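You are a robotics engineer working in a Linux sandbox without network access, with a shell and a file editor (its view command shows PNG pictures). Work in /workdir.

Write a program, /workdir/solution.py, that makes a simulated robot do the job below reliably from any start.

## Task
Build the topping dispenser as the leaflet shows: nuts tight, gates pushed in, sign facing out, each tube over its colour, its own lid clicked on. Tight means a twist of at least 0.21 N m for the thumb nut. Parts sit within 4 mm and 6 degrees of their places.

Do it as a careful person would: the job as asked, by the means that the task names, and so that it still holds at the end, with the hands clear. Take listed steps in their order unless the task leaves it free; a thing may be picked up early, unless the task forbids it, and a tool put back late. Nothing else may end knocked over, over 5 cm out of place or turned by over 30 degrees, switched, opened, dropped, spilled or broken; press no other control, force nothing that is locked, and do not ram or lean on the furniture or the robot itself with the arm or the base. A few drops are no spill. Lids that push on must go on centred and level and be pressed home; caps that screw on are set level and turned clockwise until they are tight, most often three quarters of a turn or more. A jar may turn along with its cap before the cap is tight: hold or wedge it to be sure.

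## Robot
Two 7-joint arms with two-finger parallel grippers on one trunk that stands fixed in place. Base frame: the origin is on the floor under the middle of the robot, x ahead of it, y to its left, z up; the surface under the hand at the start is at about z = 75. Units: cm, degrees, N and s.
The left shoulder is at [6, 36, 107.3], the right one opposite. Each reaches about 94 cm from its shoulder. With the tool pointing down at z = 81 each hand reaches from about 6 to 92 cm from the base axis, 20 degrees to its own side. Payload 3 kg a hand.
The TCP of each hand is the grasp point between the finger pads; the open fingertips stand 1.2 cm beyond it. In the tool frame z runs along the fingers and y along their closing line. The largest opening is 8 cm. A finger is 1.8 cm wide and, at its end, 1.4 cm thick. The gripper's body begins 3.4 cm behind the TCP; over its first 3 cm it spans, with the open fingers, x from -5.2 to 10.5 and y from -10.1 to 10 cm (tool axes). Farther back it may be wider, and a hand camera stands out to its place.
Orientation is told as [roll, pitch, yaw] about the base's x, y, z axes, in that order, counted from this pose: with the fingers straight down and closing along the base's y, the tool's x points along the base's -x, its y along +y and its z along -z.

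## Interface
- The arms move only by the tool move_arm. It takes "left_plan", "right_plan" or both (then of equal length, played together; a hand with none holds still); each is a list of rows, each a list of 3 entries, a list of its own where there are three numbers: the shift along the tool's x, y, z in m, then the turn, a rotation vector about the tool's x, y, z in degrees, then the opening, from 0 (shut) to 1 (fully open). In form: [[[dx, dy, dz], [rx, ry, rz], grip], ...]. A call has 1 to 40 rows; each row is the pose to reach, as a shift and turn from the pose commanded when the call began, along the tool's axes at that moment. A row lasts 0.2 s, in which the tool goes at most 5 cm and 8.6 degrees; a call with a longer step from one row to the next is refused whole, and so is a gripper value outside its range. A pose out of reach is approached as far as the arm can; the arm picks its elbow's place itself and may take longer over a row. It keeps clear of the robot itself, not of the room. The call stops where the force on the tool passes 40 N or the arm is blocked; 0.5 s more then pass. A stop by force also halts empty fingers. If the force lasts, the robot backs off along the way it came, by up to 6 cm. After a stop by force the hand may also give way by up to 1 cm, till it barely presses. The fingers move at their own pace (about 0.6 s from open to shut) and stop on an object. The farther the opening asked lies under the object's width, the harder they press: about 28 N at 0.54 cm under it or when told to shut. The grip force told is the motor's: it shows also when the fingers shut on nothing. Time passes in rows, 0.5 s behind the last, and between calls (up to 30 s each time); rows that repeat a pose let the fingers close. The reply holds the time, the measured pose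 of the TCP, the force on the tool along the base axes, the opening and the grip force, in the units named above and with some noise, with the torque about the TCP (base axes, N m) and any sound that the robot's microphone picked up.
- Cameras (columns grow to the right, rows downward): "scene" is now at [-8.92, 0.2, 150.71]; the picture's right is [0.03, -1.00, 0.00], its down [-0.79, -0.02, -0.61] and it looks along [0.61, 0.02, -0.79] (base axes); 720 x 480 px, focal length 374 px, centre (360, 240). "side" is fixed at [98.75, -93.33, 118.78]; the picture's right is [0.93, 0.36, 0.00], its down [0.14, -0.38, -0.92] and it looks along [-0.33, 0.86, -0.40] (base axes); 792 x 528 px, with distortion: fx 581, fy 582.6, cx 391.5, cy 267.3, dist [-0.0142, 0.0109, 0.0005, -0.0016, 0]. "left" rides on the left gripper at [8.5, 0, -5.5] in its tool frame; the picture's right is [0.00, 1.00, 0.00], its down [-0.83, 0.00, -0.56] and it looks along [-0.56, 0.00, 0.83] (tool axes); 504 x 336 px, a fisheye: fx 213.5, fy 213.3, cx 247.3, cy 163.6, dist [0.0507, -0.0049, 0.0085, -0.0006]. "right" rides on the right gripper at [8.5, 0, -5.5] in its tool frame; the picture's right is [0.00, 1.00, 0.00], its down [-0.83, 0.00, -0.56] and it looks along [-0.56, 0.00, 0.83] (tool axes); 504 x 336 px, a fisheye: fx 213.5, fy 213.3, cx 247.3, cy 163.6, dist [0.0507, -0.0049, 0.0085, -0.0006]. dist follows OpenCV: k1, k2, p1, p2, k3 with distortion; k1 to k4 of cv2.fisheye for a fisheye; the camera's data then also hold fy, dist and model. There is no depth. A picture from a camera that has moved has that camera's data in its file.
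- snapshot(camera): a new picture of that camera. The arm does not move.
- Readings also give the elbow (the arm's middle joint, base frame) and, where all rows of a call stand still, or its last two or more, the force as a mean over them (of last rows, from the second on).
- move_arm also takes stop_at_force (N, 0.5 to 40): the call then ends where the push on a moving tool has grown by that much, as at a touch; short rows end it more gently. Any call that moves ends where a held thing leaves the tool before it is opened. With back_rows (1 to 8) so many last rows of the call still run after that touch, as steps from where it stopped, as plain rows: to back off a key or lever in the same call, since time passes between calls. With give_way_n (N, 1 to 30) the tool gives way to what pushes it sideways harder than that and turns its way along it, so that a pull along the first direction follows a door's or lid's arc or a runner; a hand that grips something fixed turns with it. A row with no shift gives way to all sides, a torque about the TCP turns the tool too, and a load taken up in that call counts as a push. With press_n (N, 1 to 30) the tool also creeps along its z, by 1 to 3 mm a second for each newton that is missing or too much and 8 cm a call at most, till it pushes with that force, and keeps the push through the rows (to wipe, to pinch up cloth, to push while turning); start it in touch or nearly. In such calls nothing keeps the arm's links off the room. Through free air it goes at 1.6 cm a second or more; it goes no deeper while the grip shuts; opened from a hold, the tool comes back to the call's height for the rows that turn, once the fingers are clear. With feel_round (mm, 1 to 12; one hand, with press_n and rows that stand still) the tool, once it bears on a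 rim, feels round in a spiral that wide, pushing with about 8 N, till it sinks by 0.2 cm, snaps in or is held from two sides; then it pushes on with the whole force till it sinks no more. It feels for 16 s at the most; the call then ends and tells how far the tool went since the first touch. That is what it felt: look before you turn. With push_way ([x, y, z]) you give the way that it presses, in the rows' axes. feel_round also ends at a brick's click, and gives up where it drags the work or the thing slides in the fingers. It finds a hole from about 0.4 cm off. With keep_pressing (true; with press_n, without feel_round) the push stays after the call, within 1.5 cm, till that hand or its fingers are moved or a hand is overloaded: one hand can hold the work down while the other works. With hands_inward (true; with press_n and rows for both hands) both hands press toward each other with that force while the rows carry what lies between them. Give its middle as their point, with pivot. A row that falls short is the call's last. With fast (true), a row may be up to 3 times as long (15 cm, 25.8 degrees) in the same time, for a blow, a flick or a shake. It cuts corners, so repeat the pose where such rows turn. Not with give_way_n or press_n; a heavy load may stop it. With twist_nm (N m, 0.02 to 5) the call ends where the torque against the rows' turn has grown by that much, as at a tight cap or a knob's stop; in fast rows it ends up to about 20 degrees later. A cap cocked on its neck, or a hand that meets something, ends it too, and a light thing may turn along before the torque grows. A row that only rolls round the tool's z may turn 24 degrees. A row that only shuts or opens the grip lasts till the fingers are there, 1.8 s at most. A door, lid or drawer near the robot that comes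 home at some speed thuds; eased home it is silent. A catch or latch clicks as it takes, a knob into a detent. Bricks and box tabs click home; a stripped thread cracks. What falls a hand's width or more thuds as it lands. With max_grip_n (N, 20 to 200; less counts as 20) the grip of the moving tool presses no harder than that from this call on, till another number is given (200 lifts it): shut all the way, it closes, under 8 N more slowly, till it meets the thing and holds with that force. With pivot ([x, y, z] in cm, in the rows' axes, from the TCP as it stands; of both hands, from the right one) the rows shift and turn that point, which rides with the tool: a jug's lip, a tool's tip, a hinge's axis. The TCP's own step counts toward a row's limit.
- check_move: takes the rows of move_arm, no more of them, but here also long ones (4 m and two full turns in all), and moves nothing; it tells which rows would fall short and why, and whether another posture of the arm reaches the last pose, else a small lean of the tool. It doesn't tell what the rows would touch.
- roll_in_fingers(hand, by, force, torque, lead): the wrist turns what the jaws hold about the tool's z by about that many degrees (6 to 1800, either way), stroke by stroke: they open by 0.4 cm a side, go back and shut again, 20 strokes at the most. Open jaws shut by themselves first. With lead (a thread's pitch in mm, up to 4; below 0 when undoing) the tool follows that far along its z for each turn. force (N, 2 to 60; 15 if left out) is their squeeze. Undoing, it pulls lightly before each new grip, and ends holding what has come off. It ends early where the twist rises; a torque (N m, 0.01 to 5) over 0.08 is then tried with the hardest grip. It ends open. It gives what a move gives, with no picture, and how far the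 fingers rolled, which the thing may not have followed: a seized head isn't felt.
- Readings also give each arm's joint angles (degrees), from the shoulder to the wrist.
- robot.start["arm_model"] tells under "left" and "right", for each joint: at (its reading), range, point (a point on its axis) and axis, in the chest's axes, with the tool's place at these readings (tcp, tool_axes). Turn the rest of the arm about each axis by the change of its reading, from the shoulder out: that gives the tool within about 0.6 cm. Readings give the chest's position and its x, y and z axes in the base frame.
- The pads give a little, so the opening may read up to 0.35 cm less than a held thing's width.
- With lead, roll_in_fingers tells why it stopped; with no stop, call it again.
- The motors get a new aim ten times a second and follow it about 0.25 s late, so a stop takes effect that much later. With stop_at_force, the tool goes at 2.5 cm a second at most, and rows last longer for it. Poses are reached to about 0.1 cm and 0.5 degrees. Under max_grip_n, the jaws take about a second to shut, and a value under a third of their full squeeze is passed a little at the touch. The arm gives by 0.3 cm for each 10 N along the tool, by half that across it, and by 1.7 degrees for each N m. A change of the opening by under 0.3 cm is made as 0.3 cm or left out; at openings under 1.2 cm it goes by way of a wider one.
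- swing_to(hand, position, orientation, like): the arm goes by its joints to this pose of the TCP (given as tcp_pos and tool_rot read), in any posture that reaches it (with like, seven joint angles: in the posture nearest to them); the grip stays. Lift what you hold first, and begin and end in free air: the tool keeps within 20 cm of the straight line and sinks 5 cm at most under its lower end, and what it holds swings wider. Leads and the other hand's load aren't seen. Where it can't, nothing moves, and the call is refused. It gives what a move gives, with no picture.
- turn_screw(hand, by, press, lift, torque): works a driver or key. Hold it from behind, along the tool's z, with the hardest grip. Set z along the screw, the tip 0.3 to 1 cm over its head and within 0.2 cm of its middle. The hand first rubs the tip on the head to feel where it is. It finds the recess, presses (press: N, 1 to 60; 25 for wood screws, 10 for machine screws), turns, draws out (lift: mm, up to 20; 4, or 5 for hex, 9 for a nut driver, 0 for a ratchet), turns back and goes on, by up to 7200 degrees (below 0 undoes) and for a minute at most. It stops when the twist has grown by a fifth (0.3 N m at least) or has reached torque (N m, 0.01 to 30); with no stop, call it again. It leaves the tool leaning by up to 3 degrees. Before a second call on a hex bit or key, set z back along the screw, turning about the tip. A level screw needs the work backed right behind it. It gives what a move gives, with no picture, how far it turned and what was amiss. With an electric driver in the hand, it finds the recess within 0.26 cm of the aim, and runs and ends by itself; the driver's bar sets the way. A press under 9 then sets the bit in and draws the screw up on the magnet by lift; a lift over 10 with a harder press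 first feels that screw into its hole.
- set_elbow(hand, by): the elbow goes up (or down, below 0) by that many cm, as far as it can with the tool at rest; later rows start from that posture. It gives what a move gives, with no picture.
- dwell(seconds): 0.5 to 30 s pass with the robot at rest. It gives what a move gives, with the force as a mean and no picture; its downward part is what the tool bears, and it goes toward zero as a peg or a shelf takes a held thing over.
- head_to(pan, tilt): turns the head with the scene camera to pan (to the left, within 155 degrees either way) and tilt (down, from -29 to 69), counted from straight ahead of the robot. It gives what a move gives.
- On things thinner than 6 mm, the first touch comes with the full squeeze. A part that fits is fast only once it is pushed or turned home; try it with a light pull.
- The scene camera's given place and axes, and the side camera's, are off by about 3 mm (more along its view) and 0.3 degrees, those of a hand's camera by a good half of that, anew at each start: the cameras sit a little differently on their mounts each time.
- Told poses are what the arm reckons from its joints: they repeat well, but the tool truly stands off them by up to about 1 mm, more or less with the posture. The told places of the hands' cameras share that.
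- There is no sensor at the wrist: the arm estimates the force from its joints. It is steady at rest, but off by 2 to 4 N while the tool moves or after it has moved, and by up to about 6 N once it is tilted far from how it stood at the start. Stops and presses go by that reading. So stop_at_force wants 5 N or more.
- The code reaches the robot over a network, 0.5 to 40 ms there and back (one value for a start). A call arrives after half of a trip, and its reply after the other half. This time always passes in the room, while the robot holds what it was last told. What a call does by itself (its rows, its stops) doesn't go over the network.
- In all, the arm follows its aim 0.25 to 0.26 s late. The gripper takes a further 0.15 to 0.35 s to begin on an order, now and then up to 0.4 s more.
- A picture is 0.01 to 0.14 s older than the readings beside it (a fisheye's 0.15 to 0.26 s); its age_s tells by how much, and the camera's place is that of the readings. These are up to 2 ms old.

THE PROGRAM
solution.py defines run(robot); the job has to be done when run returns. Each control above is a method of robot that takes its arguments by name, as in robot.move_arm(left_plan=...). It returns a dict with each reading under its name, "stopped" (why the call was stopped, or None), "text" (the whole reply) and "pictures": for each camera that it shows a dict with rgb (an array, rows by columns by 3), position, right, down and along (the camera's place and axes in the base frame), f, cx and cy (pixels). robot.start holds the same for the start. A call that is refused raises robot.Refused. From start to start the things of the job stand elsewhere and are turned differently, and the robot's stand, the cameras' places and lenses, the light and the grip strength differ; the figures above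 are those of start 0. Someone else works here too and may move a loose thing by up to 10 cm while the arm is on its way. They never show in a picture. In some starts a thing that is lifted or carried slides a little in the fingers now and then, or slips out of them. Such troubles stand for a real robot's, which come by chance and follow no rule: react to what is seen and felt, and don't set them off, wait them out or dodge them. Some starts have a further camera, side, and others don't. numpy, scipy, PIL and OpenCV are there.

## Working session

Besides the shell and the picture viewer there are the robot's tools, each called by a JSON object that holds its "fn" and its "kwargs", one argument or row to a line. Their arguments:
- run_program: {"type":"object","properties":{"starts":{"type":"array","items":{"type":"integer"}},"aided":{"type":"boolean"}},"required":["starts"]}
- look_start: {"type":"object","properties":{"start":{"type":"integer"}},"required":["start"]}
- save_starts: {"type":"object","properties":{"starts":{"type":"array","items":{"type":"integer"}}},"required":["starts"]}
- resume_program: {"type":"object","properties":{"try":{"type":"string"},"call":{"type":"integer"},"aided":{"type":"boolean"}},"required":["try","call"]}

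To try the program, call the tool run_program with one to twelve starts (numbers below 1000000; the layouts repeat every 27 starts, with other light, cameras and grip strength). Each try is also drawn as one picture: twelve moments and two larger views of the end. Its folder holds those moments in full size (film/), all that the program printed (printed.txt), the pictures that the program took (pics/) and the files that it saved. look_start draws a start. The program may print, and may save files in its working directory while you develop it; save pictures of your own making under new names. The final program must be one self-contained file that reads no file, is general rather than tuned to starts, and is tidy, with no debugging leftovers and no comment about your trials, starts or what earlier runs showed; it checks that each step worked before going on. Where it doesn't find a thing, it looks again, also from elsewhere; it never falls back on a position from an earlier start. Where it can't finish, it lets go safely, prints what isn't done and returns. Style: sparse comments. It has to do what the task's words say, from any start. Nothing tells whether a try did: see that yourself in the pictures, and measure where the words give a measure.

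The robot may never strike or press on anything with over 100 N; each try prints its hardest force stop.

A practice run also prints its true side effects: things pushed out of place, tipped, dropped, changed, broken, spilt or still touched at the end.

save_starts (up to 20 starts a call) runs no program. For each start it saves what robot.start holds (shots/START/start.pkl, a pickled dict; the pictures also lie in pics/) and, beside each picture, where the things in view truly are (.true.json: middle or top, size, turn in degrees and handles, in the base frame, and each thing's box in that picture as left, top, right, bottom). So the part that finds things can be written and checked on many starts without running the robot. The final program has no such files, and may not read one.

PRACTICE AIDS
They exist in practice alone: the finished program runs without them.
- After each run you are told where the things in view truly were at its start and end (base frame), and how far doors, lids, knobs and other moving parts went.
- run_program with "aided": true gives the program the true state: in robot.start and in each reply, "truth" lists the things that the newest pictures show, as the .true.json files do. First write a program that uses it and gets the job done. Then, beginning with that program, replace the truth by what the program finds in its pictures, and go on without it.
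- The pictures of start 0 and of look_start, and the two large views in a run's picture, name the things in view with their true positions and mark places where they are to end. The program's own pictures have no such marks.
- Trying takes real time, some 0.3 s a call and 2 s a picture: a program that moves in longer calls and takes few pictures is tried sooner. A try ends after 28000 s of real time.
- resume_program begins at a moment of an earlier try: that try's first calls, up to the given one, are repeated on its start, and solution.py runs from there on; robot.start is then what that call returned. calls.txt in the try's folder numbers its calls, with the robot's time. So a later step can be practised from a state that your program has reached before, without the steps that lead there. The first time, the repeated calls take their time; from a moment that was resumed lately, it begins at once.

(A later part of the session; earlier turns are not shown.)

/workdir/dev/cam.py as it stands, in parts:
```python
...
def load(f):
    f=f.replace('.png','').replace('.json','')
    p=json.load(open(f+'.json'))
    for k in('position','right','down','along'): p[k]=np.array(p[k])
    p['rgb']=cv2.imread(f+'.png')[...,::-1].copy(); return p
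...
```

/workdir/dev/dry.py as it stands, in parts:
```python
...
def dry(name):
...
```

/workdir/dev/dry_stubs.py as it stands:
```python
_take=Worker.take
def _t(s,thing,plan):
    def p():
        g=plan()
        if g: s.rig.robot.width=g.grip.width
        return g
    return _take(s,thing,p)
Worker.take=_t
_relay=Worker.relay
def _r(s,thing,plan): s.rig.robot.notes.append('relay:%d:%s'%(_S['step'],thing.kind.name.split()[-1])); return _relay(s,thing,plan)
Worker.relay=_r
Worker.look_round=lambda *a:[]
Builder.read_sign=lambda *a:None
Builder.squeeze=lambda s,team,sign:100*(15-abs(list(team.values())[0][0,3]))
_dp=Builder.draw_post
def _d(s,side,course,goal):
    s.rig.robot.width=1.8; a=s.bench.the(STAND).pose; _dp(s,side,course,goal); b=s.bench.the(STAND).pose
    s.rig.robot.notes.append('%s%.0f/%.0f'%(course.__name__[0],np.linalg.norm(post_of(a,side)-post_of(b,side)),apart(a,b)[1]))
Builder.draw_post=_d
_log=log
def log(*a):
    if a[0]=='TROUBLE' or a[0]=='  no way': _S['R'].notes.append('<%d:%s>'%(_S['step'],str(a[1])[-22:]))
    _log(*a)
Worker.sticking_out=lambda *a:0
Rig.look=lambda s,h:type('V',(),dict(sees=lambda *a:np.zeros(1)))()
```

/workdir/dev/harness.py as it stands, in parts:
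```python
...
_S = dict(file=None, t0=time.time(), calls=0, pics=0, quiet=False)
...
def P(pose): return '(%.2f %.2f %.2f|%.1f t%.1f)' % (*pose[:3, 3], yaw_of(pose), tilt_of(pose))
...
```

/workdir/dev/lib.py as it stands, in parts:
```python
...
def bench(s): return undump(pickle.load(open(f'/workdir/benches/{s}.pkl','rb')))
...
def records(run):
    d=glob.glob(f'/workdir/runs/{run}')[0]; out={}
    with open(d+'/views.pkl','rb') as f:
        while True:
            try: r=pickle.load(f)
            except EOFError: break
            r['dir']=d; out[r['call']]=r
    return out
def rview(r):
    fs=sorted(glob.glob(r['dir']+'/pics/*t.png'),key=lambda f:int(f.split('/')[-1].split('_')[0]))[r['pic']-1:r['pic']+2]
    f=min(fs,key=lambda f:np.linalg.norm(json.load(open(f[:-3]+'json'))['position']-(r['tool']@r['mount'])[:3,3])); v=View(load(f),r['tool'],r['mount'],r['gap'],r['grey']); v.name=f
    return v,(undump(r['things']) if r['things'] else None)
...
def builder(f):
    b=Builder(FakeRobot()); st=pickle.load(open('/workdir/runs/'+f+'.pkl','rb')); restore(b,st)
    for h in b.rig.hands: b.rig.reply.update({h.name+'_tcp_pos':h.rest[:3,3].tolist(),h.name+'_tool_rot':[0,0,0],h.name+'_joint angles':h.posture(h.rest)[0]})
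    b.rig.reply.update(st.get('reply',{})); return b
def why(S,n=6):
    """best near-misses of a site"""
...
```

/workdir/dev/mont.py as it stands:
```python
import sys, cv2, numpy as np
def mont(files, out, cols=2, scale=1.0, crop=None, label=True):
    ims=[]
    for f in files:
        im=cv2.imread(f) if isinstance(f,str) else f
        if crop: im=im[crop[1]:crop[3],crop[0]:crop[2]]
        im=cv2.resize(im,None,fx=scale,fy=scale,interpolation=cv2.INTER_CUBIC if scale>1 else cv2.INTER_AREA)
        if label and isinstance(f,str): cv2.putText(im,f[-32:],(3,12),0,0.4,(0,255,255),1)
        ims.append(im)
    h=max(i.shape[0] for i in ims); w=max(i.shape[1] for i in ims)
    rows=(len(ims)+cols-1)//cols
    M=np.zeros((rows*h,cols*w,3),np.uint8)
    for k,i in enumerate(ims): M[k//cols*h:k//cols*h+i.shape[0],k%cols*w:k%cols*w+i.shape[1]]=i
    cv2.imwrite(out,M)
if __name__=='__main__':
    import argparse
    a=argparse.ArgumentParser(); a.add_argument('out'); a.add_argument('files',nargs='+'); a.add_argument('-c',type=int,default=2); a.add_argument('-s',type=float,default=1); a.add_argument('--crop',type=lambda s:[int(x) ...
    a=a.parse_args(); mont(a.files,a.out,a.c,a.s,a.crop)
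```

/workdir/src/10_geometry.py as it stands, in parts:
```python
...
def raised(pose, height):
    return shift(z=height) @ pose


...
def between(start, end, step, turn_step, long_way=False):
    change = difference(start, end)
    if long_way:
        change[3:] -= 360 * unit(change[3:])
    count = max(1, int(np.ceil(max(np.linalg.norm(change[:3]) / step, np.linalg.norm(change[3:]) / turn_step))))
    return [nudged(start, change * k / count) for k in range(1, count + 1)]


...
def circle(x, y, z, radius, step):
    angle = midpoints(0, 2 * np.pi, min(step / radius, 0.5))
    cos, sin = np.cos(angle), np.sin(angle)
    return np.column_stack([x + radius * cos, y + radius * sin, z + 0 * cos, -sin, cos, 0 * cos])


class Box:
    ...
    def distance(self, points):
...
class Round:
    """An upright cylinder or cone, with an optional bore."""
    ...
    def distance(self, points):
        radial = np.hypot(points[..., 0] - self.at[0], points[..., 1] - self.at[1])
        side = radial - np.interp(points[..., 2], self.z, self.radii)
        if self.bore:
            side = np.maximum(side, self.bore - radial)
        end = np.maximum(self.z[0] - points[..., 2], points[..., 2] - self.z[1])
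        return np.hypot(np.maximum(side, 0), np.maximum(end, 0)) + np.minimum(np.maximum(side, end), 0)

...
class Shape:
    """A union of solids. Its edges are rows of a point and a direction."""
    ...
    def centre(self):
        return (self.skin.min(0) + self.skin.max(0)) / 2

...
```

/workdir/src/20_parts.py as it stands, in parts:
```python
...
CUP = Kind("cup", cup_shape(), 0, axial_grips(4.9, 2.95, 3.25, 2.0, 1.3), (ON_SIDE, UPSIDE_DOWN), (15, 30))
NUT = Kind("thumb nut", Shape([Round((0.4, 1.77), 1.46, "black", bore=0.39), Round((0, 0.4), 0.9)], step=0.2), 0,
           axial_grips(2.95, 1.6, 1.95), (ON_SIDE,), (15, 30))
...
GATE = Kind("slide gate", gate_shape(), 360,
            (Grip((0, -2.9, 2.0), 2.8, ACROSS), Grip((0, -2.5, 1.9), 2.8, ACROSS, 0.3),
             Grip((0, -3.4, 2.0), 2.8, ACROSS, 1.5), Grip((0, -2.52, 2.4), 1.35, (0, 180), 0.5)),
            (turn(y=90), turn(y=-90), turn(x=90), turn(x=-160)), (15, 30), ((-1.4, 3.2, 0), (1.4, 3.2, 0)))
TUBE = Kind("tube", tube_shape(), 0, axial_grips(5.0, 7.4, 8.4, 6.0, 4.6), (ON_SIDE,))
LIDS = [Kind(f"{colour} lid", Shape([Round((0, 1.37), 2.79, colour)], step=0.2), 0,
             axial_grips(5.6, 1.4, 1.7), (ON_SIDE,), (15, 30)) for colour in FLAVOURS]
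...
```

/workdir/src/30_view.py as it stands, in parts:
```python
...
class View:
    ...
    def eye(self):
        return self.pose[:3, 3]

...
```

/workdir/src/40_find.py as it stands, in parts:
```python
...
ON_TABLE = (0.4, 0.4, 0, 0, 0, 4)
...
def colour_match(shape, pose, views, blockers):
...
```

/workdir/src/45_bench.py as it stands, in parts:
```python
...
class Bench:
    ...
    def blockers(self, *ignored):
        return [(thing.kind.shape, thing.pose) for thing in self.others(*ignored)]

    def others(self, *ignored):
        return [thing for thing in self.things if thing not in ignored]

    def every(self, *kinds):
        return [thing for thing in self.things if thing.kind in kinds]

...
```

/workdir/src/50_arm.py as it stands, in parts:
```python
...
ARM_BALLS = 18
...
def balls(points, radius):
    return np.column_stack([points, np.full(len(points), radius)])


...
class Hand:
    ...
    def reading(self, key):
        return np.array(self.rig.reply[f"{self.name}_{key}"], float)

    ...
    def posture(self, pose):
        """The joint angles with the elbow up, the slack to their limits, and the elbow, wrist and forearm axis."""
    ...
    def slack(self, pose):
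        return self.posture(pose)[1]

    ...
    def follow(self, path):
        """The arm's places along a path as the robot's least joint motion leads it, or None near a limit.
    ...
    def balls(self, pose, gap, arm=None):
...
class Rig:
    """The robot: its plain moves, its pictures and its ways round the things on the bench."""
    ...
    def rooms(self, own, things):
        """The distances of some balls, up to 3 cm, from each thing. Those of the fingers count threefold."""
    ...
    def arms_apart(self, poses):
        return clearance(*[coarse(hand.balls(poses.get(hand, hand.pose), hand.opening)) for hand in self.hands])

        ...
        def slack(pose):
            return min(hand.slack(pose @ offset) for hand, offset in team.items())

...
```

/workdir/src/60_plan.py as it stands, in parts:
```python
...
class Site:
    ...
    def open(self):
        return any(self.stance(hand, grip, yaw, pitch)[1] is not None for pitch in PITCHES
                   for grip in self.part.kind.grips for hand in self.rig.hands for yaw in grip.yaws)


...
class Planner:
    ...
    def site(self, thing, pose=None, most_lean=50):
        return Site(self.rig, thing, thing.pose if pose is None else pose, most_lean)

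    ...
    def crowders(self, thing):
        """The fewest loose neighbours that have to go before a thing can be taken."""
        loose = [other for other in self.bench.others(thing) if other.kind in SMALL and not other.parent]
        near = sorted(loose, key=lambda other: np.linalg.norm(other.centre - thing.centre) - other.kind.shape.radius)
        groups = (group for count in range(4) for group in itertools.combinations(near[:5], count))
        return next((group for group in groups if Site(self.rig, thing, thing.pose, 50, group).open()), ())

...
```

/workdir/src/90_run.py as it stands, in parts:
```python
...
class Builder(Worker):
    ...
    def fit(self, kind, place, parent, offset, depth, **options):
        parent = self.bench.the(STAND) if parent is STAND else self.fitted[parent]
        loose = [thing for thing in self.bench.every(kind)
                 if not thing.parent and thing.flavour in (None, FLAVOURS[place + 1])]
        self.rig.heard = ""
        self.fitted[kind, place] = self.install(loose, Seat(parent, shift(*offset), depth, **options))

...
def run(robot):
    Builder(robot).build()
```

```bash
cd /workdir && cat > /tmp/a.py <<'E'
exec(open('/workdir/dev/lib.py').read())
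for n,K,i in (('2_14',GATE,0),('20_14',GATE,0),('25_14',GATE,0),('7_24',LIDS[2],0),('13_07',NUT,0),('13_07',NUT,1),('11_16',GATE,0),('21_04',CUP,0),('21_04',CUP,1),('5_19',TUBE,0)):
    B=builder('dry/'+n); pl=B.planner; t=[t for t in B.bench.every(K) if not t.parent][i]; print('==',n,'wall %.1f'%B.bench.wall.distance(t.centre[None])[0],[c.kind.name for c in pl.crowders(t)])
    why(pl.site(t),4)
E
python /tmp/a.py
```

```text
== 2_14 wall 13.0 []
slide gate (86.13 50.36 75.00|-167.9 t0.0) 0 open
   left (0, -2.52, 2.4) y180 p-30 lean30 yaw-168 slack-0.0
   left (0, -2.52, 2.4) y180 p-20 lean20 yaw-168 app_wall-0.2
   left (0, -2.52, 2.4) y0 p30 lean30 yaw12 slack-0.0 app_wall-0.2
   left (0, -2.52, 2.4) y180 p-15 lean15 yaw-168 app_wall-0.3
== 20_14 wall 7.5 []
slide gate (66.19 60.77 75.00|-80.9 t0.0) 5 open
   left (0, -2.52, 2.4) y0 p30 lean30 yaw99 
   left (0, -2.52, 2.4) y0 p38 lean38 yaw99 
   left (0, -2.52, 2.4) y0 p45 lean45 yaw99 
   left (0, -2.52, 2.4) y180 p-10 lean10 yaw-81 
== 25_14 wall 6.4 []
slide gate (59.09 51.70 75.00|149.2 t0.0) 0 open
   left (0, -2.5, 1.9) y270 p-15 lean15 yaw-121 slack-0.5 app_wall-2.3
   left (0, -2.9, 2.0) y270 p-15 lean15 yaw-121 slack-0.3 app_wall-2.7
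   left (0, -2.5, 1.9) y270 p-10 lean10 yaw-121 app_wall-3.4
   left (0, -3.4, 2.0) y270 p-15 lean15 yaw-121 slack-0.3 app_wall-3.1
== 7_24 wall 81.8 []
green lid (87.51 -1.43 75.00|-0.0 t0.0) 0 open
   left (0, 0, 1.7) y0 p45 lean45 yaw-60 slack-2.0 slack12-0.5
   left (0, 0, 1.4) y0 p45 lean45 yaw-60 slack-2.1 slack12-0.5 table-0.2
   left (0, 0, 1.7) y0 p-38 lean38 yaw135 slack-1.6 table-1.4 tube-0.1
   left (0, 0, 1.4) y0 p-38 lean38 yaw135 slack-1.7 table-1.7 tube-0.1
== 13_07 wall 51.6 []
thumb nut (46.74 16.64 75.00|0.0 t0.0) 0 open
   left (0, 0, 1.95) y0 p15 lean15 yaw-180 bridge-0.6
   right (0, 0, 1.95) y0 p15 lean15 yaw-180 bridge-0.6
   left (0, 0, 1.95) y0 p10 lean10 yaw150 stand-0.7
   right (0, 0, 1.95) y0 p10 lean10 yaw150 stand-0.7
== 13_07 wall 60.0 []
thumb nut (48.05 8.26 75.00|0.0 t0.0) 0 open
   left (0, 0, 1.95) y0 p10 lean10 yaw-165 bridge-0.2
   right (0, 0, 1.95) y0 p10 lean10 yaw-165 bridge-0.2
   left (0, 0, 1.95) y0 p10 lean10 yaw180 bridge-0.3
   right (0, 0, 1.95) y0 p10 lean10 yaw180 bridge-0.3
== 11_16 wall 37.6 []
slide gate (87.36 25.77 75.00|72.2 t0.0) 3 open
   left (0, -2.5, 1.9) y270 p-30 lean30 yaw162 
   left (0, -2.9, 2.0) y270 p-30 lean30 yaw162 
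   left (0, -3.4, 2.0) y270 p-30 lean30 yaw162 
   left (0, -2.5, 1.9) y270 p-20 lean20 yaw162 leaflet-0.4 app_leaflet-0.3
== 21_04 wall 87.9 []
cup (33.41 -19.95 75.00|0.0 t0.0) 58 open
   left (0, 0, 2.0) y0 p30 lean30 yaw45 
   left (0, 0, 2.0) y0 p30 lean30 yaw60 
   left (0, 0, 2.0) y0 p30 lean30 yaw75 
   left (0, 0, 2.0) y0 p38 lean38 yaw45 
== 21_04 wall 62.5 []
cup (87.86 5.33 75.00|0.0 t0.0) 4 open
   left (0, 0, 3.25) y0 p-30 lean30 yaw150 
   left (0, 0, 3.25) y0 p-38 lean38 yaw135 
   left (0, 0, 3.25) y0 p-38 lean38 yaw150 
   left (0, 0, 3.25) y0 p45 lean45 yaw-60 
== 5_19 wall 28.4 []
tube (75.43 30.34 77.48|180.0 t90.0) 37 open
   left (0, 0, 4.6) y0 p-90 lean0 yaw-90 
   left (0, 0, 4.6) y0 p-90 lean15 yaw-90 
   left (0, 0, 4.6) y0 p-90 lean15 yaw-90 
   left (0, 0, 4.6) y0 p105 lean15 yaw90 
```

```bash
cd /workdir && cat > dev/rt.py <<'E'
"""rt.py STATE [n]: explains the first failing routes of a dry run."""
import sys; name=sys.argv[1]; N=[int(sys.argv[2]) if len(sys.argv)>2 else 1]; sys.argv=sys.argv[:1]
import os; os.environ['NOSAVE']='1'
exec(open('/workdir/dev/dry.py').read())
def explain(rig,hand,start,goal,load,hold):
    print(hand.name,'from',P(start),np.round(hand.reading('joint angles')),np.round(hand.posture(start)[0]),'to',P(goal),np.round(hand.posture(goal)[0]),'slack %.1f %.1f'%(hand.slack(start),hand.slack(goal)))
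    T=[rig.bench.wall]+rig.bench.others(load)
    for hgt in (92,104):
      for lw in (0,1):
        a=raised(start,max(hgt-start[2,3],0)); b=raised(goal,max(hgt-goal[2,3],0))
        path=[start]+between(start,a,2.6,7)+between(a,b,3.8,7.5,lw)+between(b,goal,2.6,7)
        arms=hand.follow(path); k=max(k for k in range(1,len(path)+1) if k==1 or hand.follow(path[:k]))
        rm=np.array([rig.rooms(hand.balls(p,max(hand.gap,hand.opening),arms[i] if arms else None),T) for i,p in enumerate(path)])
        sl=list(map(hand.slack,path)); i=np.argmin(sl)
        print(' ',hgt,lw,'n',len(path),'follow ok to',k,'slack %.1f at %d'%(sl[i],i),np.round(hand.posture(path[i])[0]),'apart %.1f'%min(rig.arms_apart({hand:p}) for p in path),'room',T[rm.min(0).argmin()].kind.name,'%.1f at %d, ends %.1f %.1f'%(rm.min(),rm.min(1).argmin(),rm[0].min(),rm[-1].min()))
def done():
    N[0]-=1
    if not N[0]: sys.exit()
_ro=Rig.route; _sa=Rig.safe
def ro(s,team,start,goal,load=None,hold=np.eye(4)):
    r=_ro(s,team,start,goal,load,hold)
    if r is None and len(team)==1: print('ROUTE',_S['step'],[f.name for f in traceback.extract_stack()[-4:-1]]); explain(s,list(team)[0],start,goal,load,hold); done()
    return r
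def sa(s,hand,path,room):
    r=_sa(s,hand,path,room)
    if not r:
        k=max(k for k in range(1,len(path)+1) if k==1 or _sa(s,hand,path[:k],room)); arms=hand.follow(path[:k+1])
        print('UNSAFE',_S['step'],[f.name for f in traceback.extract_stack()[-4:-1]],hand.name,'at',k,'of',len(path),P(path[k]),np.round(hand.posture(path[k])[0]),'now',np.round(hand.reading('joint angles')),arms and (s.rooms(hand.balls(path[k],0,arms[-1])[-ARM_BALLS:],s.bench.tall),'ideal',s.rooms(hand.balls(path[k],0)[-ARM_BALLS:],s.bench.tall),arms[-1][0],hand.posture(path[k])[2][0])); done()
    return r
Rig.route=ro; Rig.safe=sa
dry(name)
E
for n in 11_16 21_04 5_19 26_16 12_27 1_15; do echo "== $n"; timeout 100 python dev/rt.py dry/$n 2 2>&1 | cut -c1-300; done
```

```text
== 11_16
UNSAFE 16 ['relay', '_t', 'take'] left at 27 of 38 (89.74 25.00 76.90|162.2 t150.0) [  8.  70.   0.  62.  16.  19. -24.] now [  39.   21.  -11.  107.  -10.   35. -144.] (array([ 3.  , -1.07]), 'ideal', array([3.  , 2.05]), array([ 37.5 ,  27.54, 109.13]), array([ 38.22,  31.74, 110.53]))
UNSAFE 16 ['relay', '_t', 'take'] left at 27 of 38 (89.74 25.00 76.90|162.2 t150.0) [  8.  70.   0.  62.  16.  19. -24.] now [  39.   21.  -11.  107.  -10.   35. -144.] (array([ 3.  , -1.07]), 'ideal', array([3.  , 2.05]), array([ 37.5 ,  27.54, 109.13]), array([ 38.22,  31.74, 110.53]))
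== 21_04
UNSAFE 4 ['install', '_t', 'take'] right at 15 of 50 (33.41 -19.95 78.25|135.0 t160.0) [ 28.   9.   0. 161.  52.  24.  22.] now [ -1. -29.   0. 134.   0.  75.  -1.] (array([ 3.  , -0.34]), 'ideal', array([3.  , 0.44]), array([ 18.77, -31.07, 136.94]), array([ 17.65, -29.75, 137.15]))
dry/21_04 ok calls 492 rows 3383 81s <4:True> relay:5:cup relay:13:body relay:14:gate relay:16:gate relay:26:holder relay:27:holder !8:bridge-1.6 !10:bridge-1.6 !11:bridge-0.4 !13:bridge-0.7 !16:valve body-0.6 !26:green lid-0.3
== 5_19
UNSAFE 19 ['relay', '_t', 'take'] left at 18 of 43 (74.96 36.14 88.61|-129.8 t132.4) [-11.  45.   0.  84.  49.  73.  25.] now [-14.  38.  18.  92. -14.  52.  99.] (array([0.1, 3. ]), 'ideal', array([3., 3.]), array([ 31.08,  52.  , 120.76]), array([ 33.5 ,  41.45, 124.04]))
UNSAFE 19 ['relay', '_t', 'take'] left at 18 of 43 (74.96 36.14 88.61|-129.8 t132.4) [-11.  45.   0.  84.  49.  73.  25.] now [-14.  38.  18.  92. -14.  52.  99.] (array([0.1, 3. ]), 'ideal', array([3., 3.]), array([ 31.08,  52.  , 120.76]), array([ 33.5 ,  41.45, 124.04]))
== 26_16
ROUTE 16 ['make_ready', 'park', 'travel']
left from (66.93 -2.43 100.12|177.9 t180.0) [ 58.  40. -36.  78.  23.  69.  18.] [32. 34.  0. 79. -0. 67. 30.] to (46.00 42.10 112.00|180.0 t180.0) [ -9. -27.   0. 138.  -0.  69.  -9.] slack 7.0 16.0
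  92 0 n 17 follow ok to 17 slack 7.0 at 0 [32. 34.  0. 79. -0. 67. 30.] apart 25.2 room wall -5.7 at 15, ends 3.0 -5.7
  92 1 n 51 follow ok to 31 slack -5.7 at 32 [  12.  -11.    0.  130.   -0.   61. -222.] apart 25.2 room wall 3.0 at 0, ends 3.0 3.0
  104 0 n 18 follow ok to 18 slack 6.0 at 2 [32. 33.  0. 75. -0. 72. 30.] apart 24.2 room wall -5.7 at 16, ends 3.0 -5.7
  104 1 n 52 follow ok to 32 slack -5.7 at 33 [  12.  -12.    0.  128.   -0.   64. -222.] apart 24.2 room wall 3.0 at 0, ends 3.0 3.0
ROUTE 16 ['make_ready', 'park', 'travel']
left from (66.93 -2.43 104.12|177.9 t180.0) [ 57.  38. -36.  75.  22.  74.  19.] [32. 33.  0. 75. -0. 72. 30.] to (46.00 42.10 112.00|180.0 t180.0) [ -9. -27.   0. 138.  -0.  69.  -9.] slack 6.0 16.0
  92 0 n 17 follow ok to 17 slack 6.0 at 0 [32. 33.  0. 75. -0. 72. 30.] apart 24.1 room wall -5.7 at 15, ends 3.0 -5.7
  92 1 n 51 follow ok to 31 slack -5.7 at 32 [  12.  -12.    0.  128.   -0.   64. -222.] apart 24.1 room wall 3.0 at 0, ends 3.0 3.0
  104 0 n 17 follow ok to 17 slack 6.0 at 0 [32. 33.  0. 75. -0. 72. 30.] apart 24.1 room wall -5.7 at 15, ends 3.0 -5.7
  104 1 n 51 follow ok to 31 slack -5.7 at 32 [  12.  -12.    0.  128.   -0.   64. -222.] apart 24.1 room wall 3.0 at 0, ends 3.0 3.0
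== 12_27
UNSAFE 27 ['relay', '_t', 'take'] right at 26 of 35 (45.02 -19.08 76.95|-90.0 t170.0) [ 23.  20.   0. 146. -28.  20. -40.] now [  28.   60.  -15.   57.   18.   87. -173.] (array([ 3.  , -0.49]), 'ideal', array([3.  , 2.79]), array([ 20.68, -23.15, 133.48]), array([ 23.22, -28.64, 134.04]))
UNSAFE 27 ['relay', '_t', 'take'] right at 26 of 35 (45.02 -19.08 76.95|-90.0 t170.0) [ 23.  20.   0. 146. -28.  20. -40.] now [  28.   60.  -15.   57.   18.   87. -173.] (array([ 3.  , -0.49]), 'ideal', array([3.  , 2.79]), array([ 20.68, -23.15, 133.48]), array([ 23.22, -28.64, 134.04]))
== 1_15
dry/1_15 ok calls 267 rows 2018 32s <15:d can't hold the stand> relay:26:holder relay:27:holder !16:valve body-0.6 !26:green lid-0.1
```

```bash
cd /workdir && grep -n "set_elbow\|swing_to" runs/034_start31/calls.txt | head -8 | cut -c1-250; grep "set_elbow\|swing_to" runs/034_start31/log.txt | cut -c1-330 | head -14; grep -il "set_elbow" runs/0[01]*/printed.txt runs/0[01]*/solution.py | head; python - <<'E'
import pickle,glob,numpy as np
for f in sorted(glob.glob('/workdir/runs/034_start31/state_*.pkl')):
    r=pickle.load(open(f,'rb'))['reply']; print(f[-6:-4],np.round(r['left_joint angles']),np.round(r['right_joint angles']))
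E
```

```text
128:128 251.3 s swing_to
283:283 567.6 s swing_to
390:390 787.5 s set_elbow
393:393 856.2 s set_elbow
396:396 882.9 s set_elbow
398:398 887.4 s swing_to
461:461 1067.6 s set_elbow
464:464 1138.0 s set_elbow
[128 240s]     swing_to {'hand': 'left', 'position': [46.0, 37.0, 112.0], 'orientation': [0, 0, 0], 'like': [-1.45, -28.08, 0.0, 139.07, -0.0, 69.01, -1.45]} left [45.97, 36.99, 111.99] F [1.4, 1.1, 0.1] T [-0.26, -0.03, -0.09] gap 3.99 
[283 501s]     swing_to {'hand': 'left', 'position': [46.0, 37.0, 112.0], 'orientation': [0, 0, 0], 'like': [-1.45, -28.08, 0.0, 139.07, -0.0, 69.01, -1.45]} left [46.01, 36.98, 111.97] F [0.0, -1.2, -0.7] T [0.03, -0.05, -0.01] gap 6.00 stops so far: 1, the hardest at 40 N
[390 736s]     set_elbow {'hand': 'left', 'by': 15} left [57.31, -2.46, 87.99] F [1.2, 0.4, -0.8] T [-0.09, 0.07, -0.01] gap 4.47 left hand out of reach, approached as far as the arm can: row 1 | stops so far: 1, the hardest at 40 N
[393 825s]     set_elbow {'hand': 'left', 'by': 15} left [57.27, -2.49, 87.66] F [1.0, 0.1, -1.6] T [-0.08, 0.21, -0.09] gap 4.47 left hand out of reach, approached as far as the arm can: row 1 | stops so far: 1, the hardest at 40 N
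[396 863s]     set_elbow {'hand': 'left', 'by': 15} left [57.29, -2.51, 87.61] F [1.6, -0.1, 0.0] T [-0.13, 0.19, -0.07] gap 4.47 left hand out of reach, approached as far as the arm can: row 1 | stops so far: 1, the hardest at 40 N
[398 866s]     swing_to {'hand': 'left', 'position': [57.31, -2.49, 97.25], 'orientation': [0, 0, 0], 'like': [36.88, 21.45, 0.0, 103.84, -0.0, 54.71, 36.88]} left [57.33, -2.49, 97.23] F [1.3, 0.6, -1.6] T [-0.1, 0.09, -0.09] gap 4.47 stops so far: 1, the hardest at 40 N
[461 1043s]     set_elbow {'hand': 'left', 'by': 15} left [43.13, 21.68, 87.93] F [1.7, -1.3, -0.9] T [0.05, 0.16, -0.14] gap 4.53 left hand out of reach, approached as far as the arm can: row 1 | stops so far: 1, the hardest at 40 N
[464 1142s]     set_elbow {'hand': 'left', 'by': 15} left [43.16, 21.71, 87.72] F [0.9, 0.1, -0.8] T [-0.03, 0.0, -0.06] gap 4.53 left hand out of reach, approached as far as the arm can: row 1 | stops so far: 1, the hardest at 40 N
[467 1215s]     set_elbow {'hand': 'left', 'by': 15} left [43.15, 21.67, 87.73] F [0.6, -0.4, 0.4] T [-0.06, 0.02, -0.13] gap 4.53 left hand out of reach, approached as far as the arm can: row 1 | stops so far: 1, the hardest at 40 N
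[469 1218s]     swing_to {'hand': 'left', 'position': [43.27, 21.66, 97.25], 'orientation': [0, 0, 0], 'like': [21.04, -17.49, 0.0, 153.09, -0.0, 44.4, 21.04]} left [43.23, 21.66, 97.25] F [0.3, -0.7, -0.6] T [-0.04, 0.04, -0.15] gap 4.53 stops so far: 1, the hardest at 40 N
[622 1683s]     swing_to {'hand': 'right', 'position': [46.0, -50.0, 112.0], 'orientation': [0, 0, 0], 'like': [-19.29, -23.71, 0.0, 135.42, 0.0, 68.29, -19.29]} right [45.98, -50.07, 111.98] F [0.2, 4.0, 1.7] T [-0.54, 0.13, 0.15] gap 3.99 stops so far: 1, the hardest at 40 N
[714 2297s]     swing_to {'hand': 'left', 'position': [46.0, 37.0, 112.0], 'orientation': [0, 0, 0], 'like': [-1.45, -28.08, 0.0, 139.07, -0.0, 69.01, -1.45]} left [46.0, 37.01, 112.01] F [1.7, -1.4, -1.2] T [-0.07, 0.18, -0.08] gap 3.99 stops so far: 1, the hardest at 40 N
[749 2379s]     swing_to {'hand': 'right', 'position': [46.0, -50.0, 112.0], 'orientation': [0, 0, 0], 'like': [-19.29, -23.71, 0.0, 135.42, 0.0, 68.29, -19.29]} right [46.07, -49.98, 112.03] F [0.2, 4.4, -0.1] T [-0.54, 0.06, 0.13] gap 7.98 stops so far: 1, the hardest at 40 N
runs/010_start10/solution.py
runs/010_start11/solution.py
runs/010_start13/solution.py
runs/010_start15/solution.py
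runs/010_start3/solution.py
runs/010_start6/solution.py
runs/010_start7/solution.py
runs/010_start8/solution.py
runs/011_start16/solution.py
runs/011_start17/solution.py
01 [ 11. -28. -11. 139.  -5.  69.   3.] [ -1.  20.   9. 110.  -4.  50. -67.]
02 [  6.   5.  24. 132.  -4.  43.  73.] [-24. -23.   4. 136.   2.  68. -21.]
03 [  3.  24.  22. 130. -18.  29. -19.] [-24. -23.   4. 136.   2.  68. -21.]
04 [ -14.   40.   49.  117.  -45.   43. -146.] [-24. -23.   4. 136.   2.  68. -21.]
05 [ 22.  18.   8. 134.  -4.  28.  34.] [-24. -23.   4. 136.   2.  68. -21.]
06 [ 15.  13.  10. 140.  -1.  37.  12.] [-24. -23.   4. 136.   2.  68. -21.]
07 [  2. -28.  -3. 139.  -1.  69.  -0.] [ 20.  29.  28. 107. -18.  48.  27.]
08 [ 44.  25.  -8. 106.   5.  48.   4.] [-15. -24.  -4. 136.  -2.  68. -18.]
09 [ 24.  27.  14. 106.  -8.  48. -40.] [-15. -24.  -4. 136.  -2.  68. -18.]
10 [  9. -11.  13. 155.   4.  36. -12.] [-12. -23.  -6. 136.  -3.  68. -17.]
11 [ 25.  -9.  -4. 156.  -1.  34. -44.] [-12. -23.  -6. 136.  -3.  68. -17.]
12 [  5. -28.  -5. 140.  -3.  69.   1.] [ 20.  26.  23. 109. -26.  51. -62.]
13 [  5. -28.  -5. 140.  -3.  69.   1.] [ 34.  28.  12. 100.   1.  59.  44.]
14 [  5. -28.  -5. 140.  -3.  69.   1.] [ 46.  23.   6. 116. -25.  24.  42.]
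15 [  7.  -8.  14. 157.  34.  30.  81.] [ 31.  28.   8. 103.  -5.  48.  11.]
16 [ 27.  11.   0. 129.  -0.  40.  57.] [  15.   28.    8.  109.   48.   61. -129.]
17 [ 30.  -0.  -7. 146. -16.  30.  66.] [  21.   26.    8.  110.   51.   58. -125.]
18 [ -2. -28.   0. 140.   0.  68.  -2.] [ 42.  12.  -3. 102.   1.  66. -71.]
```

```bash
cd /workdir && grep -n "refit tube" runs/034_start31/log.txt | cut -c1-150; python - <<'E'
exec(open('/workdir/dev/lib.py').read())
R=records('034_start31'); print([c for c in R if 712<c<760])
E
cat dev/ov.py
```

```text
15:[33 78s]   refit tube (63.35 -66.42 75.00|0.0 t0.0) [0.   0.02 0.   0.   0.   0.01] 0.61
16:[33 78s]   refit tube (90.47 -57.70 75.00|0.0 t0.0) [ 0.04 -0.01  0.    0.    0.    0.01] 0.63
23:[33 79s]   refit tube (78.26 -39.61 75.65|0.0 t0.0) [0.08 0.01 0.   0.   0.   0.03] 0.40
372:[513 1290s]   refit tube (78.31 -39.54 75.65|0.1 t0.0) [ 0.06 -0.04  0.    0.    0.    0.  ] 0.20
374:[515 1292s]   refit tube (78.23 -39.58 75.65|0.1 t0.0) [-0.02 -0.08  0.    0.    0.    0.02] 0.10
392:[535 1339s]   refit tube (63.41 -66.31 75.00|0.0 t0.0) [-0.04 -0.1   0.    0.    0.    0.01] 0.36
394:[537 1341s]   refit tube (63.52 -66.18 75.00|0.0 t0.0) [ 0.07  0.03  0.    0.    0.   -0.  ] 0.43
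568:[717 2303s]   refit tube (63.38 -66.34 75.00|0.0 t0.0) [-0.14 -0.17  0.    0.    0.    0.  ] 0.43
569:[719 2305s]   refit tube (63.32 -66.21 75.00|0.0 t0.0) [-0.06  0.13  0.    0.    0.    0.  ] 0.46
588:[747 2376s]   refit tube (78.17 -39.42 75.65|0.1 t0.0) [-0.08  0.09  0.    0.    0.    0.01] 0.13
[717, 719, 727, 729, 737, 740, 742, 744, 747, 751, 753, 755, 759]
exec(open('/workdir/dev/lib.py').read())
# ov.py run calls... [box=l,t,r,b] [s=2] [c=2] [raw=1]
o=dict(a.split('=') for a in sys.argv if '=' in a); R=records(sys.argv[1]); ims=[]
for c in [int(a) for a in sys.argv[2:] if '=' not in a]:
    c=min(R,key=lambda k:abs(k-c)); v,b=rview(R[c]); im=overlay(v,[] if 'raw' in o else [t for t in b.things if np.linalg.norm(t.centre-v.eye)<float(o.get('d',35))],int(o.get('s',2)),eval(o.get('box','None')),float(o.get('g',.7)))
    cv2.putText(im,str(c),(5,18),0,.6,(0,255,255),2); ims.append(im)
mont(ims,'/tmp/m.png',min(len(ims),int(o.get('c',2))))
```

```bash
cd /workdir && python dev/ov.py 034_start31 747 719 737 747 box=130,40,380,280 s=2 c=3 raw=1 && cp /tmp/m.png /tmp/m1.png && python dev/ov.py 034_start31 747 719 737 box=130,40,380,280 s=2 c=3 d=28 && python -c "
import cv2,numpy as np
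a=cv2.imread('/tmp/m1.png');b=cv2.imread('/tmp/m.png');cv2.imwrite('/tmp/m.png',np.vstack([a[:b.shape[0]],b]))"
```

```text
(no output)
```

View /tmp/m.png

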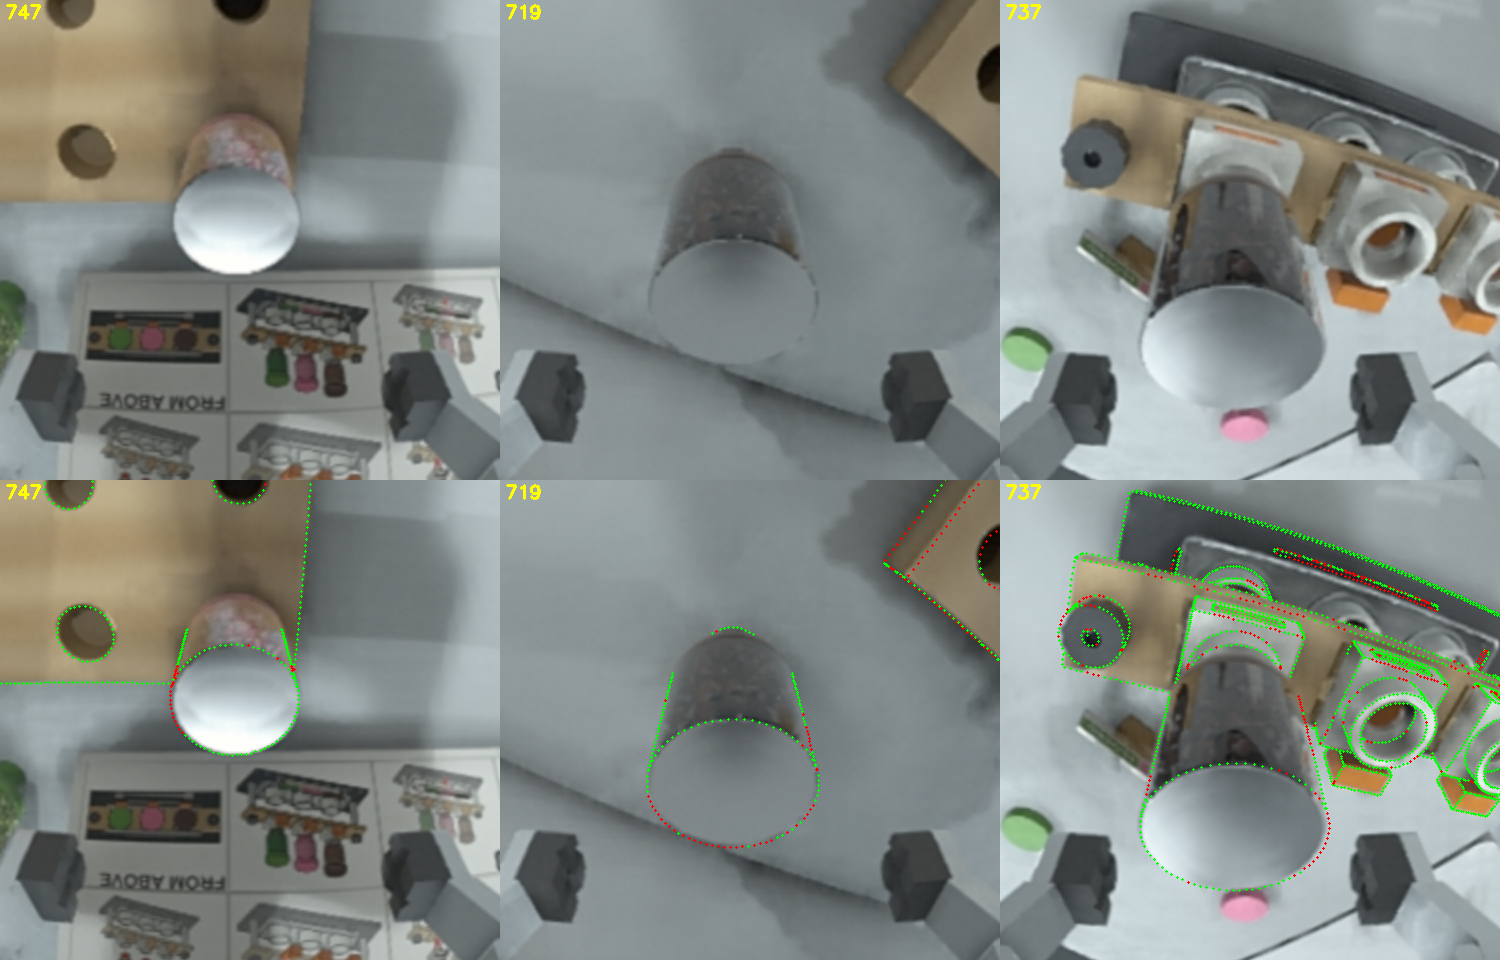

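```bash
cd /workdir && sed -n 135,275p src/10_geometry.py
```

```text
        self.colour, self.drawn, self.holes = colour, drawn, holes

    def distance(self, points):
        excess = np.maximum(self.low - points, points - self.high)
        worst = np.maximum(np.maximum(excess[..., 0], excess[..., 1]), excess[..., 2])
        outside = np.maximum(excess, 0)
        result = np.sqrt(np.einsum("...i,...i", outside, outside)) + np.minimum(worst, 0)
        for x, y, radius, floor in self.holes:
            inside = radius - np.hypot(points[..., 0] - x, points[..., 1] - y)
            result = np.maximum(result, np.minimum(inside, points[..., 2] - floor))
        return result

    def hides(self, points, eye):
        way = eye - points + 1e-9
        first, second = (self.low + 0.02 - points) / way, (self.high - 0.02 - points) / way
        enter, leave = np.minimum(first, second).max(1), np.maximum(first, second).min(1)
        return np.maximum(enter, 0) < np.minimum(leave, 1)

    def edges(self, step):
        corners = [np.where(bits, self.high, self.low) for bits in itertools.product((0, 1), repeat=3)]
        return ([segment(a, b, step) for a, b in itertools.combinations(corners, 2) if (a != b).sum() == 1]
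                + [circle(x, y, self.high[2], radius, step) for x, y, radius, _ in self.holes])

    def flanks(self, eye, step):
        return []

    def skin(self, step):
        marks = [spread(low, high, step) for low, high in zip(self.low, self.high)]
        grid = np.stack(np.meshgrid(*marks), -1).reshape(-1, 3)
        return grid[np.abs(self.distance(grid)) < 1e-6]


class Round:
    """An upright cylinder or cone, with an optional bore."""

    def __init__(self, z, radius, colour=None, bore=0.0, at=(0, 0), drawn=True):
        self.z, self.radii = z, np.broadcast_to(radius, 2)
        self.bore, self.at = bore, np.array(at, float)
        self.colour, self.drawn = colour, drawn

    def distance(self, points):
        radial = np.hypot(points[..., 0] - self.at[0], points[..., 1] - self.at[1])
        side = radial - np.interp(points[..., 2], self.z, self.radii)
        if self.bore:
            side = np.maximum(side, self.bore - radial)
        end = np.maximum(self.z[0] - points[..., 2], points[..., 2] - self.z[1])
        return np.hypot(np.maximum(side, 0), np.maximum(end, 0)) + np.minimum(np.maximum(side, end), 0)

    def hides(self, points, eye):
        way = eye - points + 1e-9
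        start, flat = points[:, :2] - self.at, way[:, :2]
        a, b, c = (flat ** 2).sum(1), (start * flat).sum(1), (start ** 2).sum(1)
        root = np.sqrt(np.maximum(b * b - a * (c - (self.radii.min() - 0.02) ** 2), 0))
        ends = (np.array([[self.z[0] + 0.02], [self.z[1] - 0.02]]) - points[:, 2]) / way[:, 2]
        enter = np.maximum(np.maximum((-b - root) / a, ends.min(0)), 0)
        leave = np.minimum(np.minimum((-b + root) / a, ends.max(0)), 1)
        widest = np.maximum(c + enter * (2 * b + enter * a), c + leave * (2 * b + leave * a))
        return (enter < leave) & (widest > (self.bore + 0.02) ** 2)

    def edges(self, step):
        rims = [circle(*self.at, z, radius, step) for z, radius in zip(self.z, self.radii)]
        return rims + [circle(*self.at, z, self.bore, step) for z in self.z if self.bore]

    def flanks(self, eye, step):
        offset = eye[:2] - self.at
        slope = (self.radii[1] - self.radii[0]) / (self.z[1] - self.z[0])
        cosine = (self.radii[0] + slope * (eye[2] - self.z[0])) / (np.hypot(*offset) + 1e-9)
        if abs(cosine) > 0.9:
            return []
        angles = np.arctan2(offset[1], offset[0]) + np.arccos(cosine) * np.array([-1, 1])
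        return [segment(*[np.r_[self.at + radius * side, z] for z, radius in zip(self.z, self.radii)], step)
                for side in np.column_stack([np.cos(angles), np.sin(angles)])]

    def skin(self, step):
        rings = [(z, np.interp(z, self.z, self.radii)) for z in spread(*self.z, step)]
        rings += [(z, r) for z, radius in zip(self.z, self.radii)
                  for r in spread(max(self.bore, 0.1), radius, step)[:-1]]
        return np.vstack([circle(*self.at, z, radius, step)[:, :3] for z, radius in rings])


class Shape:
    """A union of solids. Its edges are rows of a point and a direction."""

    def __init__(self, solids, lines=(), step=0.3):
        self.solids, self.lines, self.step = solids, list(lines), step

    def distance(self, points):
        return np.min([solid.distance(points) for solid in self.solids], axis=0)

    def hides(self, points, eye):
        return np.any([solid.hides(points, eye) for solid in self.solids], axis=0)

    @cached_property
    def creases(self):
        edges = np.vstack([edge for solid in self.solids if solid.drawn for edge in solid.edges(self.step)])
        first = np.cross(edges[:, 3:], np.where(np.abs(edges[:, 5:]) > 0.9, [1, 0, 0], UP))
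        second = np.cross(edges[:, 3:], first)
        filled = sum(self.distance(edges[:, :3] + a * first + b * second) < 0
                     for a in (-0.04, 0.04) for b in (-0.02, 0.02))
        return np.vstack([edges[filled % 2 == 1]] + self.lines)

    def all_edges(self, eye):
        flanks = [edge for solid in self.solids if solid.drawn for edge in solid.flanks(eye, self.step)]
        return np.vstack([self.creases] + flanks)

    def outline(self, eye):
        edges = self.all_edges(eye)
        return edges[~self.hides(edges[:, :3], eye)]

    @cached_property
    def skin(self):
        points = np.vstack([solid.skin(max(0.6, self.step)) for solid in self.solids])
        return points[self.distance(points) > -0.05]

    @cached_property
    def hulls(self):
        return [solid.skin(5) for solid in self.solids]

    @cached_property
    def paint(self):
        coats = [(solid.skin(2 * self.step), solid.colour) for solid in self.solids if solid.colour]
        points = np.vstack([points for points, _ in coats])
        colours = np.concatenate([[colour] * len(points) for points, colour in coats])
        outside = self.distance(points) > -0.01
        return points[outside], colours[outside]

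    def painted(self, eye, count):
        """Some points of the surface (with an eye, those that it sees) and their colours."""
        points, colours = self.paint
        chosen = np.random.default_rng(0).permutation(len(points))[:count]
        if eye is not None:
            chosen = chosen[~self.hides(points[chosen], eye)]
        return points[chosen], colours[chosen]

    @cached_property
    def centre(self):
        return (self.skin.min(0) + self.skin.max(0)) / 2

    @cached_property
    def radius(self):
        return np.linalg.norm(self.skin - self.centre, axis=1).max()
```

```bash
cd /workdir && cat > /tmp/a.py <<'E'
exec(open('/workdir/dev/lib.py').read())
R=records('034_start31')
for cs,near in (((535,537,717,719),(63.4,-66.3)),((513,515,747,751,753,755),(78.3,-39.5)),((737,740,742,744),(53.9,2.9))):
    vs=[rview(R[c])[0] for c in cs]; b=rview(R[cs[-1]])[1]
    t=min(b.every(TUBE),key=lambda t:np.linalg.norm(t.centre[:2]-near)); print(P(t.pose))
    for h in (8.8,9.0,9.1,9.2,9.3):
        o=[]
        for r in (2.3,2.35,2.4,2.45,2.5):
            sh=Shape([Round((h-.01,h),r)],step=.2); p,s=fit(sh,t.pose,vs,ON_TABLE,b.blockers(t),reach=9,starts=30); o.append('%.2f(%.2f %.2f)'%(s,*p[:2,3]))
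        print('  ',h,*o)
E
python /tmp/a.py
```

```text
(63.32 -66.21 75.00|0.0 t0.0)
   8.8 0.34(63.60 -66.37) 0.33(63.54 -66.37) 0.38(63.48 -66.38) 0.39(63.40 -66.41) 0.44(63.37 -66.37)
   9.0 0.36(63.60 -66.37) 0.36(63.54 -66.37) 0.41(63.47 -66.38) 0.34(63.32 -66.31) 0.45(63.36 -66.37)
   9.1 0.36(63.59 -66.37) 0.37(63.53 -66.38) 0.34(63.45 -66.37) 0.37(63.38 -66.38) 0.42(63.39 -66.30)
   9.2 0.27(63.57 -66.37) 0.29(63.51 -66.37) 0.35(63.45 -66.37) 0.39(63.38 -66.38) 0.39(63.39 -66.29)
   9.3 0.28(63.56 -66.37) 0.30(63.50 -66.37) 0.35(63.44 -66.37) 0.41(63.37 -66.37) 0.40(63.38 -66.28)
(78.25 -39.50 75.65|0.0 t0.0)
   8.8 0.31(78.09 -39.44) 0.34(78.14 -39.43) 0.39(78.21 -39.49) 0.38(78.24 -39.43) 0.40(78.27 -39.35)
   9.0 0.30(78.09 -39.43) 0.34(78.14 -39.43) 0.39(78.21 -39.48) 0.38(78.24 -39.43) 0.39(78.29 -39.46)
   9.1 0.30(78.09 -39.43) 0.34(78.15 -39.43) 0.37(78.20 -39.45) 0.38(78.25 -39.43) 0.39(78.30 -39.46)
   9.2 0.31(78.10 -39.43) 0.35(78.15 -39.43) 0.37(78.20 -39.45) 0.38(78.26 -39.52) 0.39(78.30 -39.45)
   9.3 0.31(78.10 -39.43) 0.36(78.15 -39.42) 0.39(78.21 -39.48) 0.39(78.27 -39.51) 0.39(78.30 -39.44)
(53.84 2.92 87.44|120.7 t0.0)
   8.8 0.33(53.84 2.80) 0.38(53.90 2.88) 0.39(53.79 2.87) 0.36(53.85 2.95) 0.37(53.91 2.92)
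   9.0 0.34(53.76 2.74) 0.36(53.88 2.86) 0.38(53.79 2.87) 0.38(53.99 3.00) 0.29(53.84 2.99)
   9.1 0.34(53.75 2.73) 0.33(53.82 2.81) 0.38(53.81 2.86) 0.40(53.94 2.99) 0.33(53.96 3.04)
   9.2 0.34(53.74 2.72) 0.34(53.81 2.80) 0.37(53.92 2.92) 0.40(53.93 2.99) 0.29(53.84 2.98)
   9.3 0.32(53.72 2.71) 0.34(53.79 2.79) 0.38(53.81 2.86) 0.40(53.94 3.00) 0.29(53.84 2.99)
```

```bash
cd /workdir && cat > /tmp/a.py <<'E'
exec(open('/workdir/dev/lib.py').read())
R=records('034_start31')
for cs,near in (((535,537,717,719),(63.4,-66.3)),((513,515,747,751,753,755),(78.3,-39.5)),((737,740,742,744),(53.9,2.9))):
    vs=[rview(R[c])[0] for c in cs]; b=rview(R[cs[-1]])[1]
    t=min(b.every(TUBE),key=lambda t:np.linalg.norm(t.centre[:2]-near)); print(P(t.pose))
    for h in (8.8,9.0,9.2):
        o=[]
        for r in (2.35,2.4,2.45,2.5):
            sh=Shape([Round((0,1),.1)],[circle(0,0,h,r,.2)],step=.2); p,s=fit(sh,t.pose,vs,ON_TABLE,b.blockers(t),reach=9,starts=30); o.append('%.2f(%.2f %.2f)'%(s,*p[:2,3]))
        print('  ',h,*o)
    print('  colour',[round(colour_match(TUBE.shape,t.pose,[v],b.blockers(t)),2) for v in vs])
E
python /tmp/a.py
```

```text
(63.32 -66.21 75.00|0.0 t0.0)
   8.8 0.34(63.36 -66.32) 0.41(63.42 -66.36) 0.50(63.41 -66.43) 0.52(63.43 -66.47)
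   9.0 0.38(63.43 -66.26) 0.51(63.38 -66.30) 0.57(63.33 -66.32) 0.50(63.30 -66.36)
   9.2 0.38(63.26 -66.11) 0.46(63.24 -66.15) 0.49(63.41 -66.16) 0.48(63.36 -66.20)
  colour [np.float32(0.55), np.float32(0.73), np.float32(0.55), np.float32(0.65)]
(78.25 -39.50 75.65|0.0 t0.0)
   8.8 0.33(78.55 -39.30) 0.39(78.47 -39.34) 0.48(78.35 -39.39) 0.60(78.31 -39.33)
   9.0 0.39(78.43 -39.39) 0.52(78.34 -39.40) 0.69(78.26 -39.41) 0.66(78.24 -39.46)
   9.2 0.54(78.23 -39.46) 0.66(78.21 -39.49) 0.62(78.19 -39.45) 0.54(78.20 -39.50)
  colour [np.float32(0.17), np.float32(0.05), np.float32(0.05), np.float32(0.07), np.float32(0.16), np.float32(0.05)]
(53.84 2.92 87.44|120.7 t0.0)
   8.8 0.39(54.04 3.05) 0.44(54.08 3.08) 0.45(54.12 3.11) 0.47(54.15 3.17)
   9.0 0.43(53.95 2.93) 0.54(53.98 2.98) 0.60(54.01 3.02) 0.56(54.02 3.06)
   9.2 0.50(53.83 2.83) 0.64(53.87 2.88) 0.64(53.86 2.92) 0.57(53.85 2.98)
  colour [np.float32(0.56), np.float32(0.16), np.float32(0.15), np.float32(0.09)]
```

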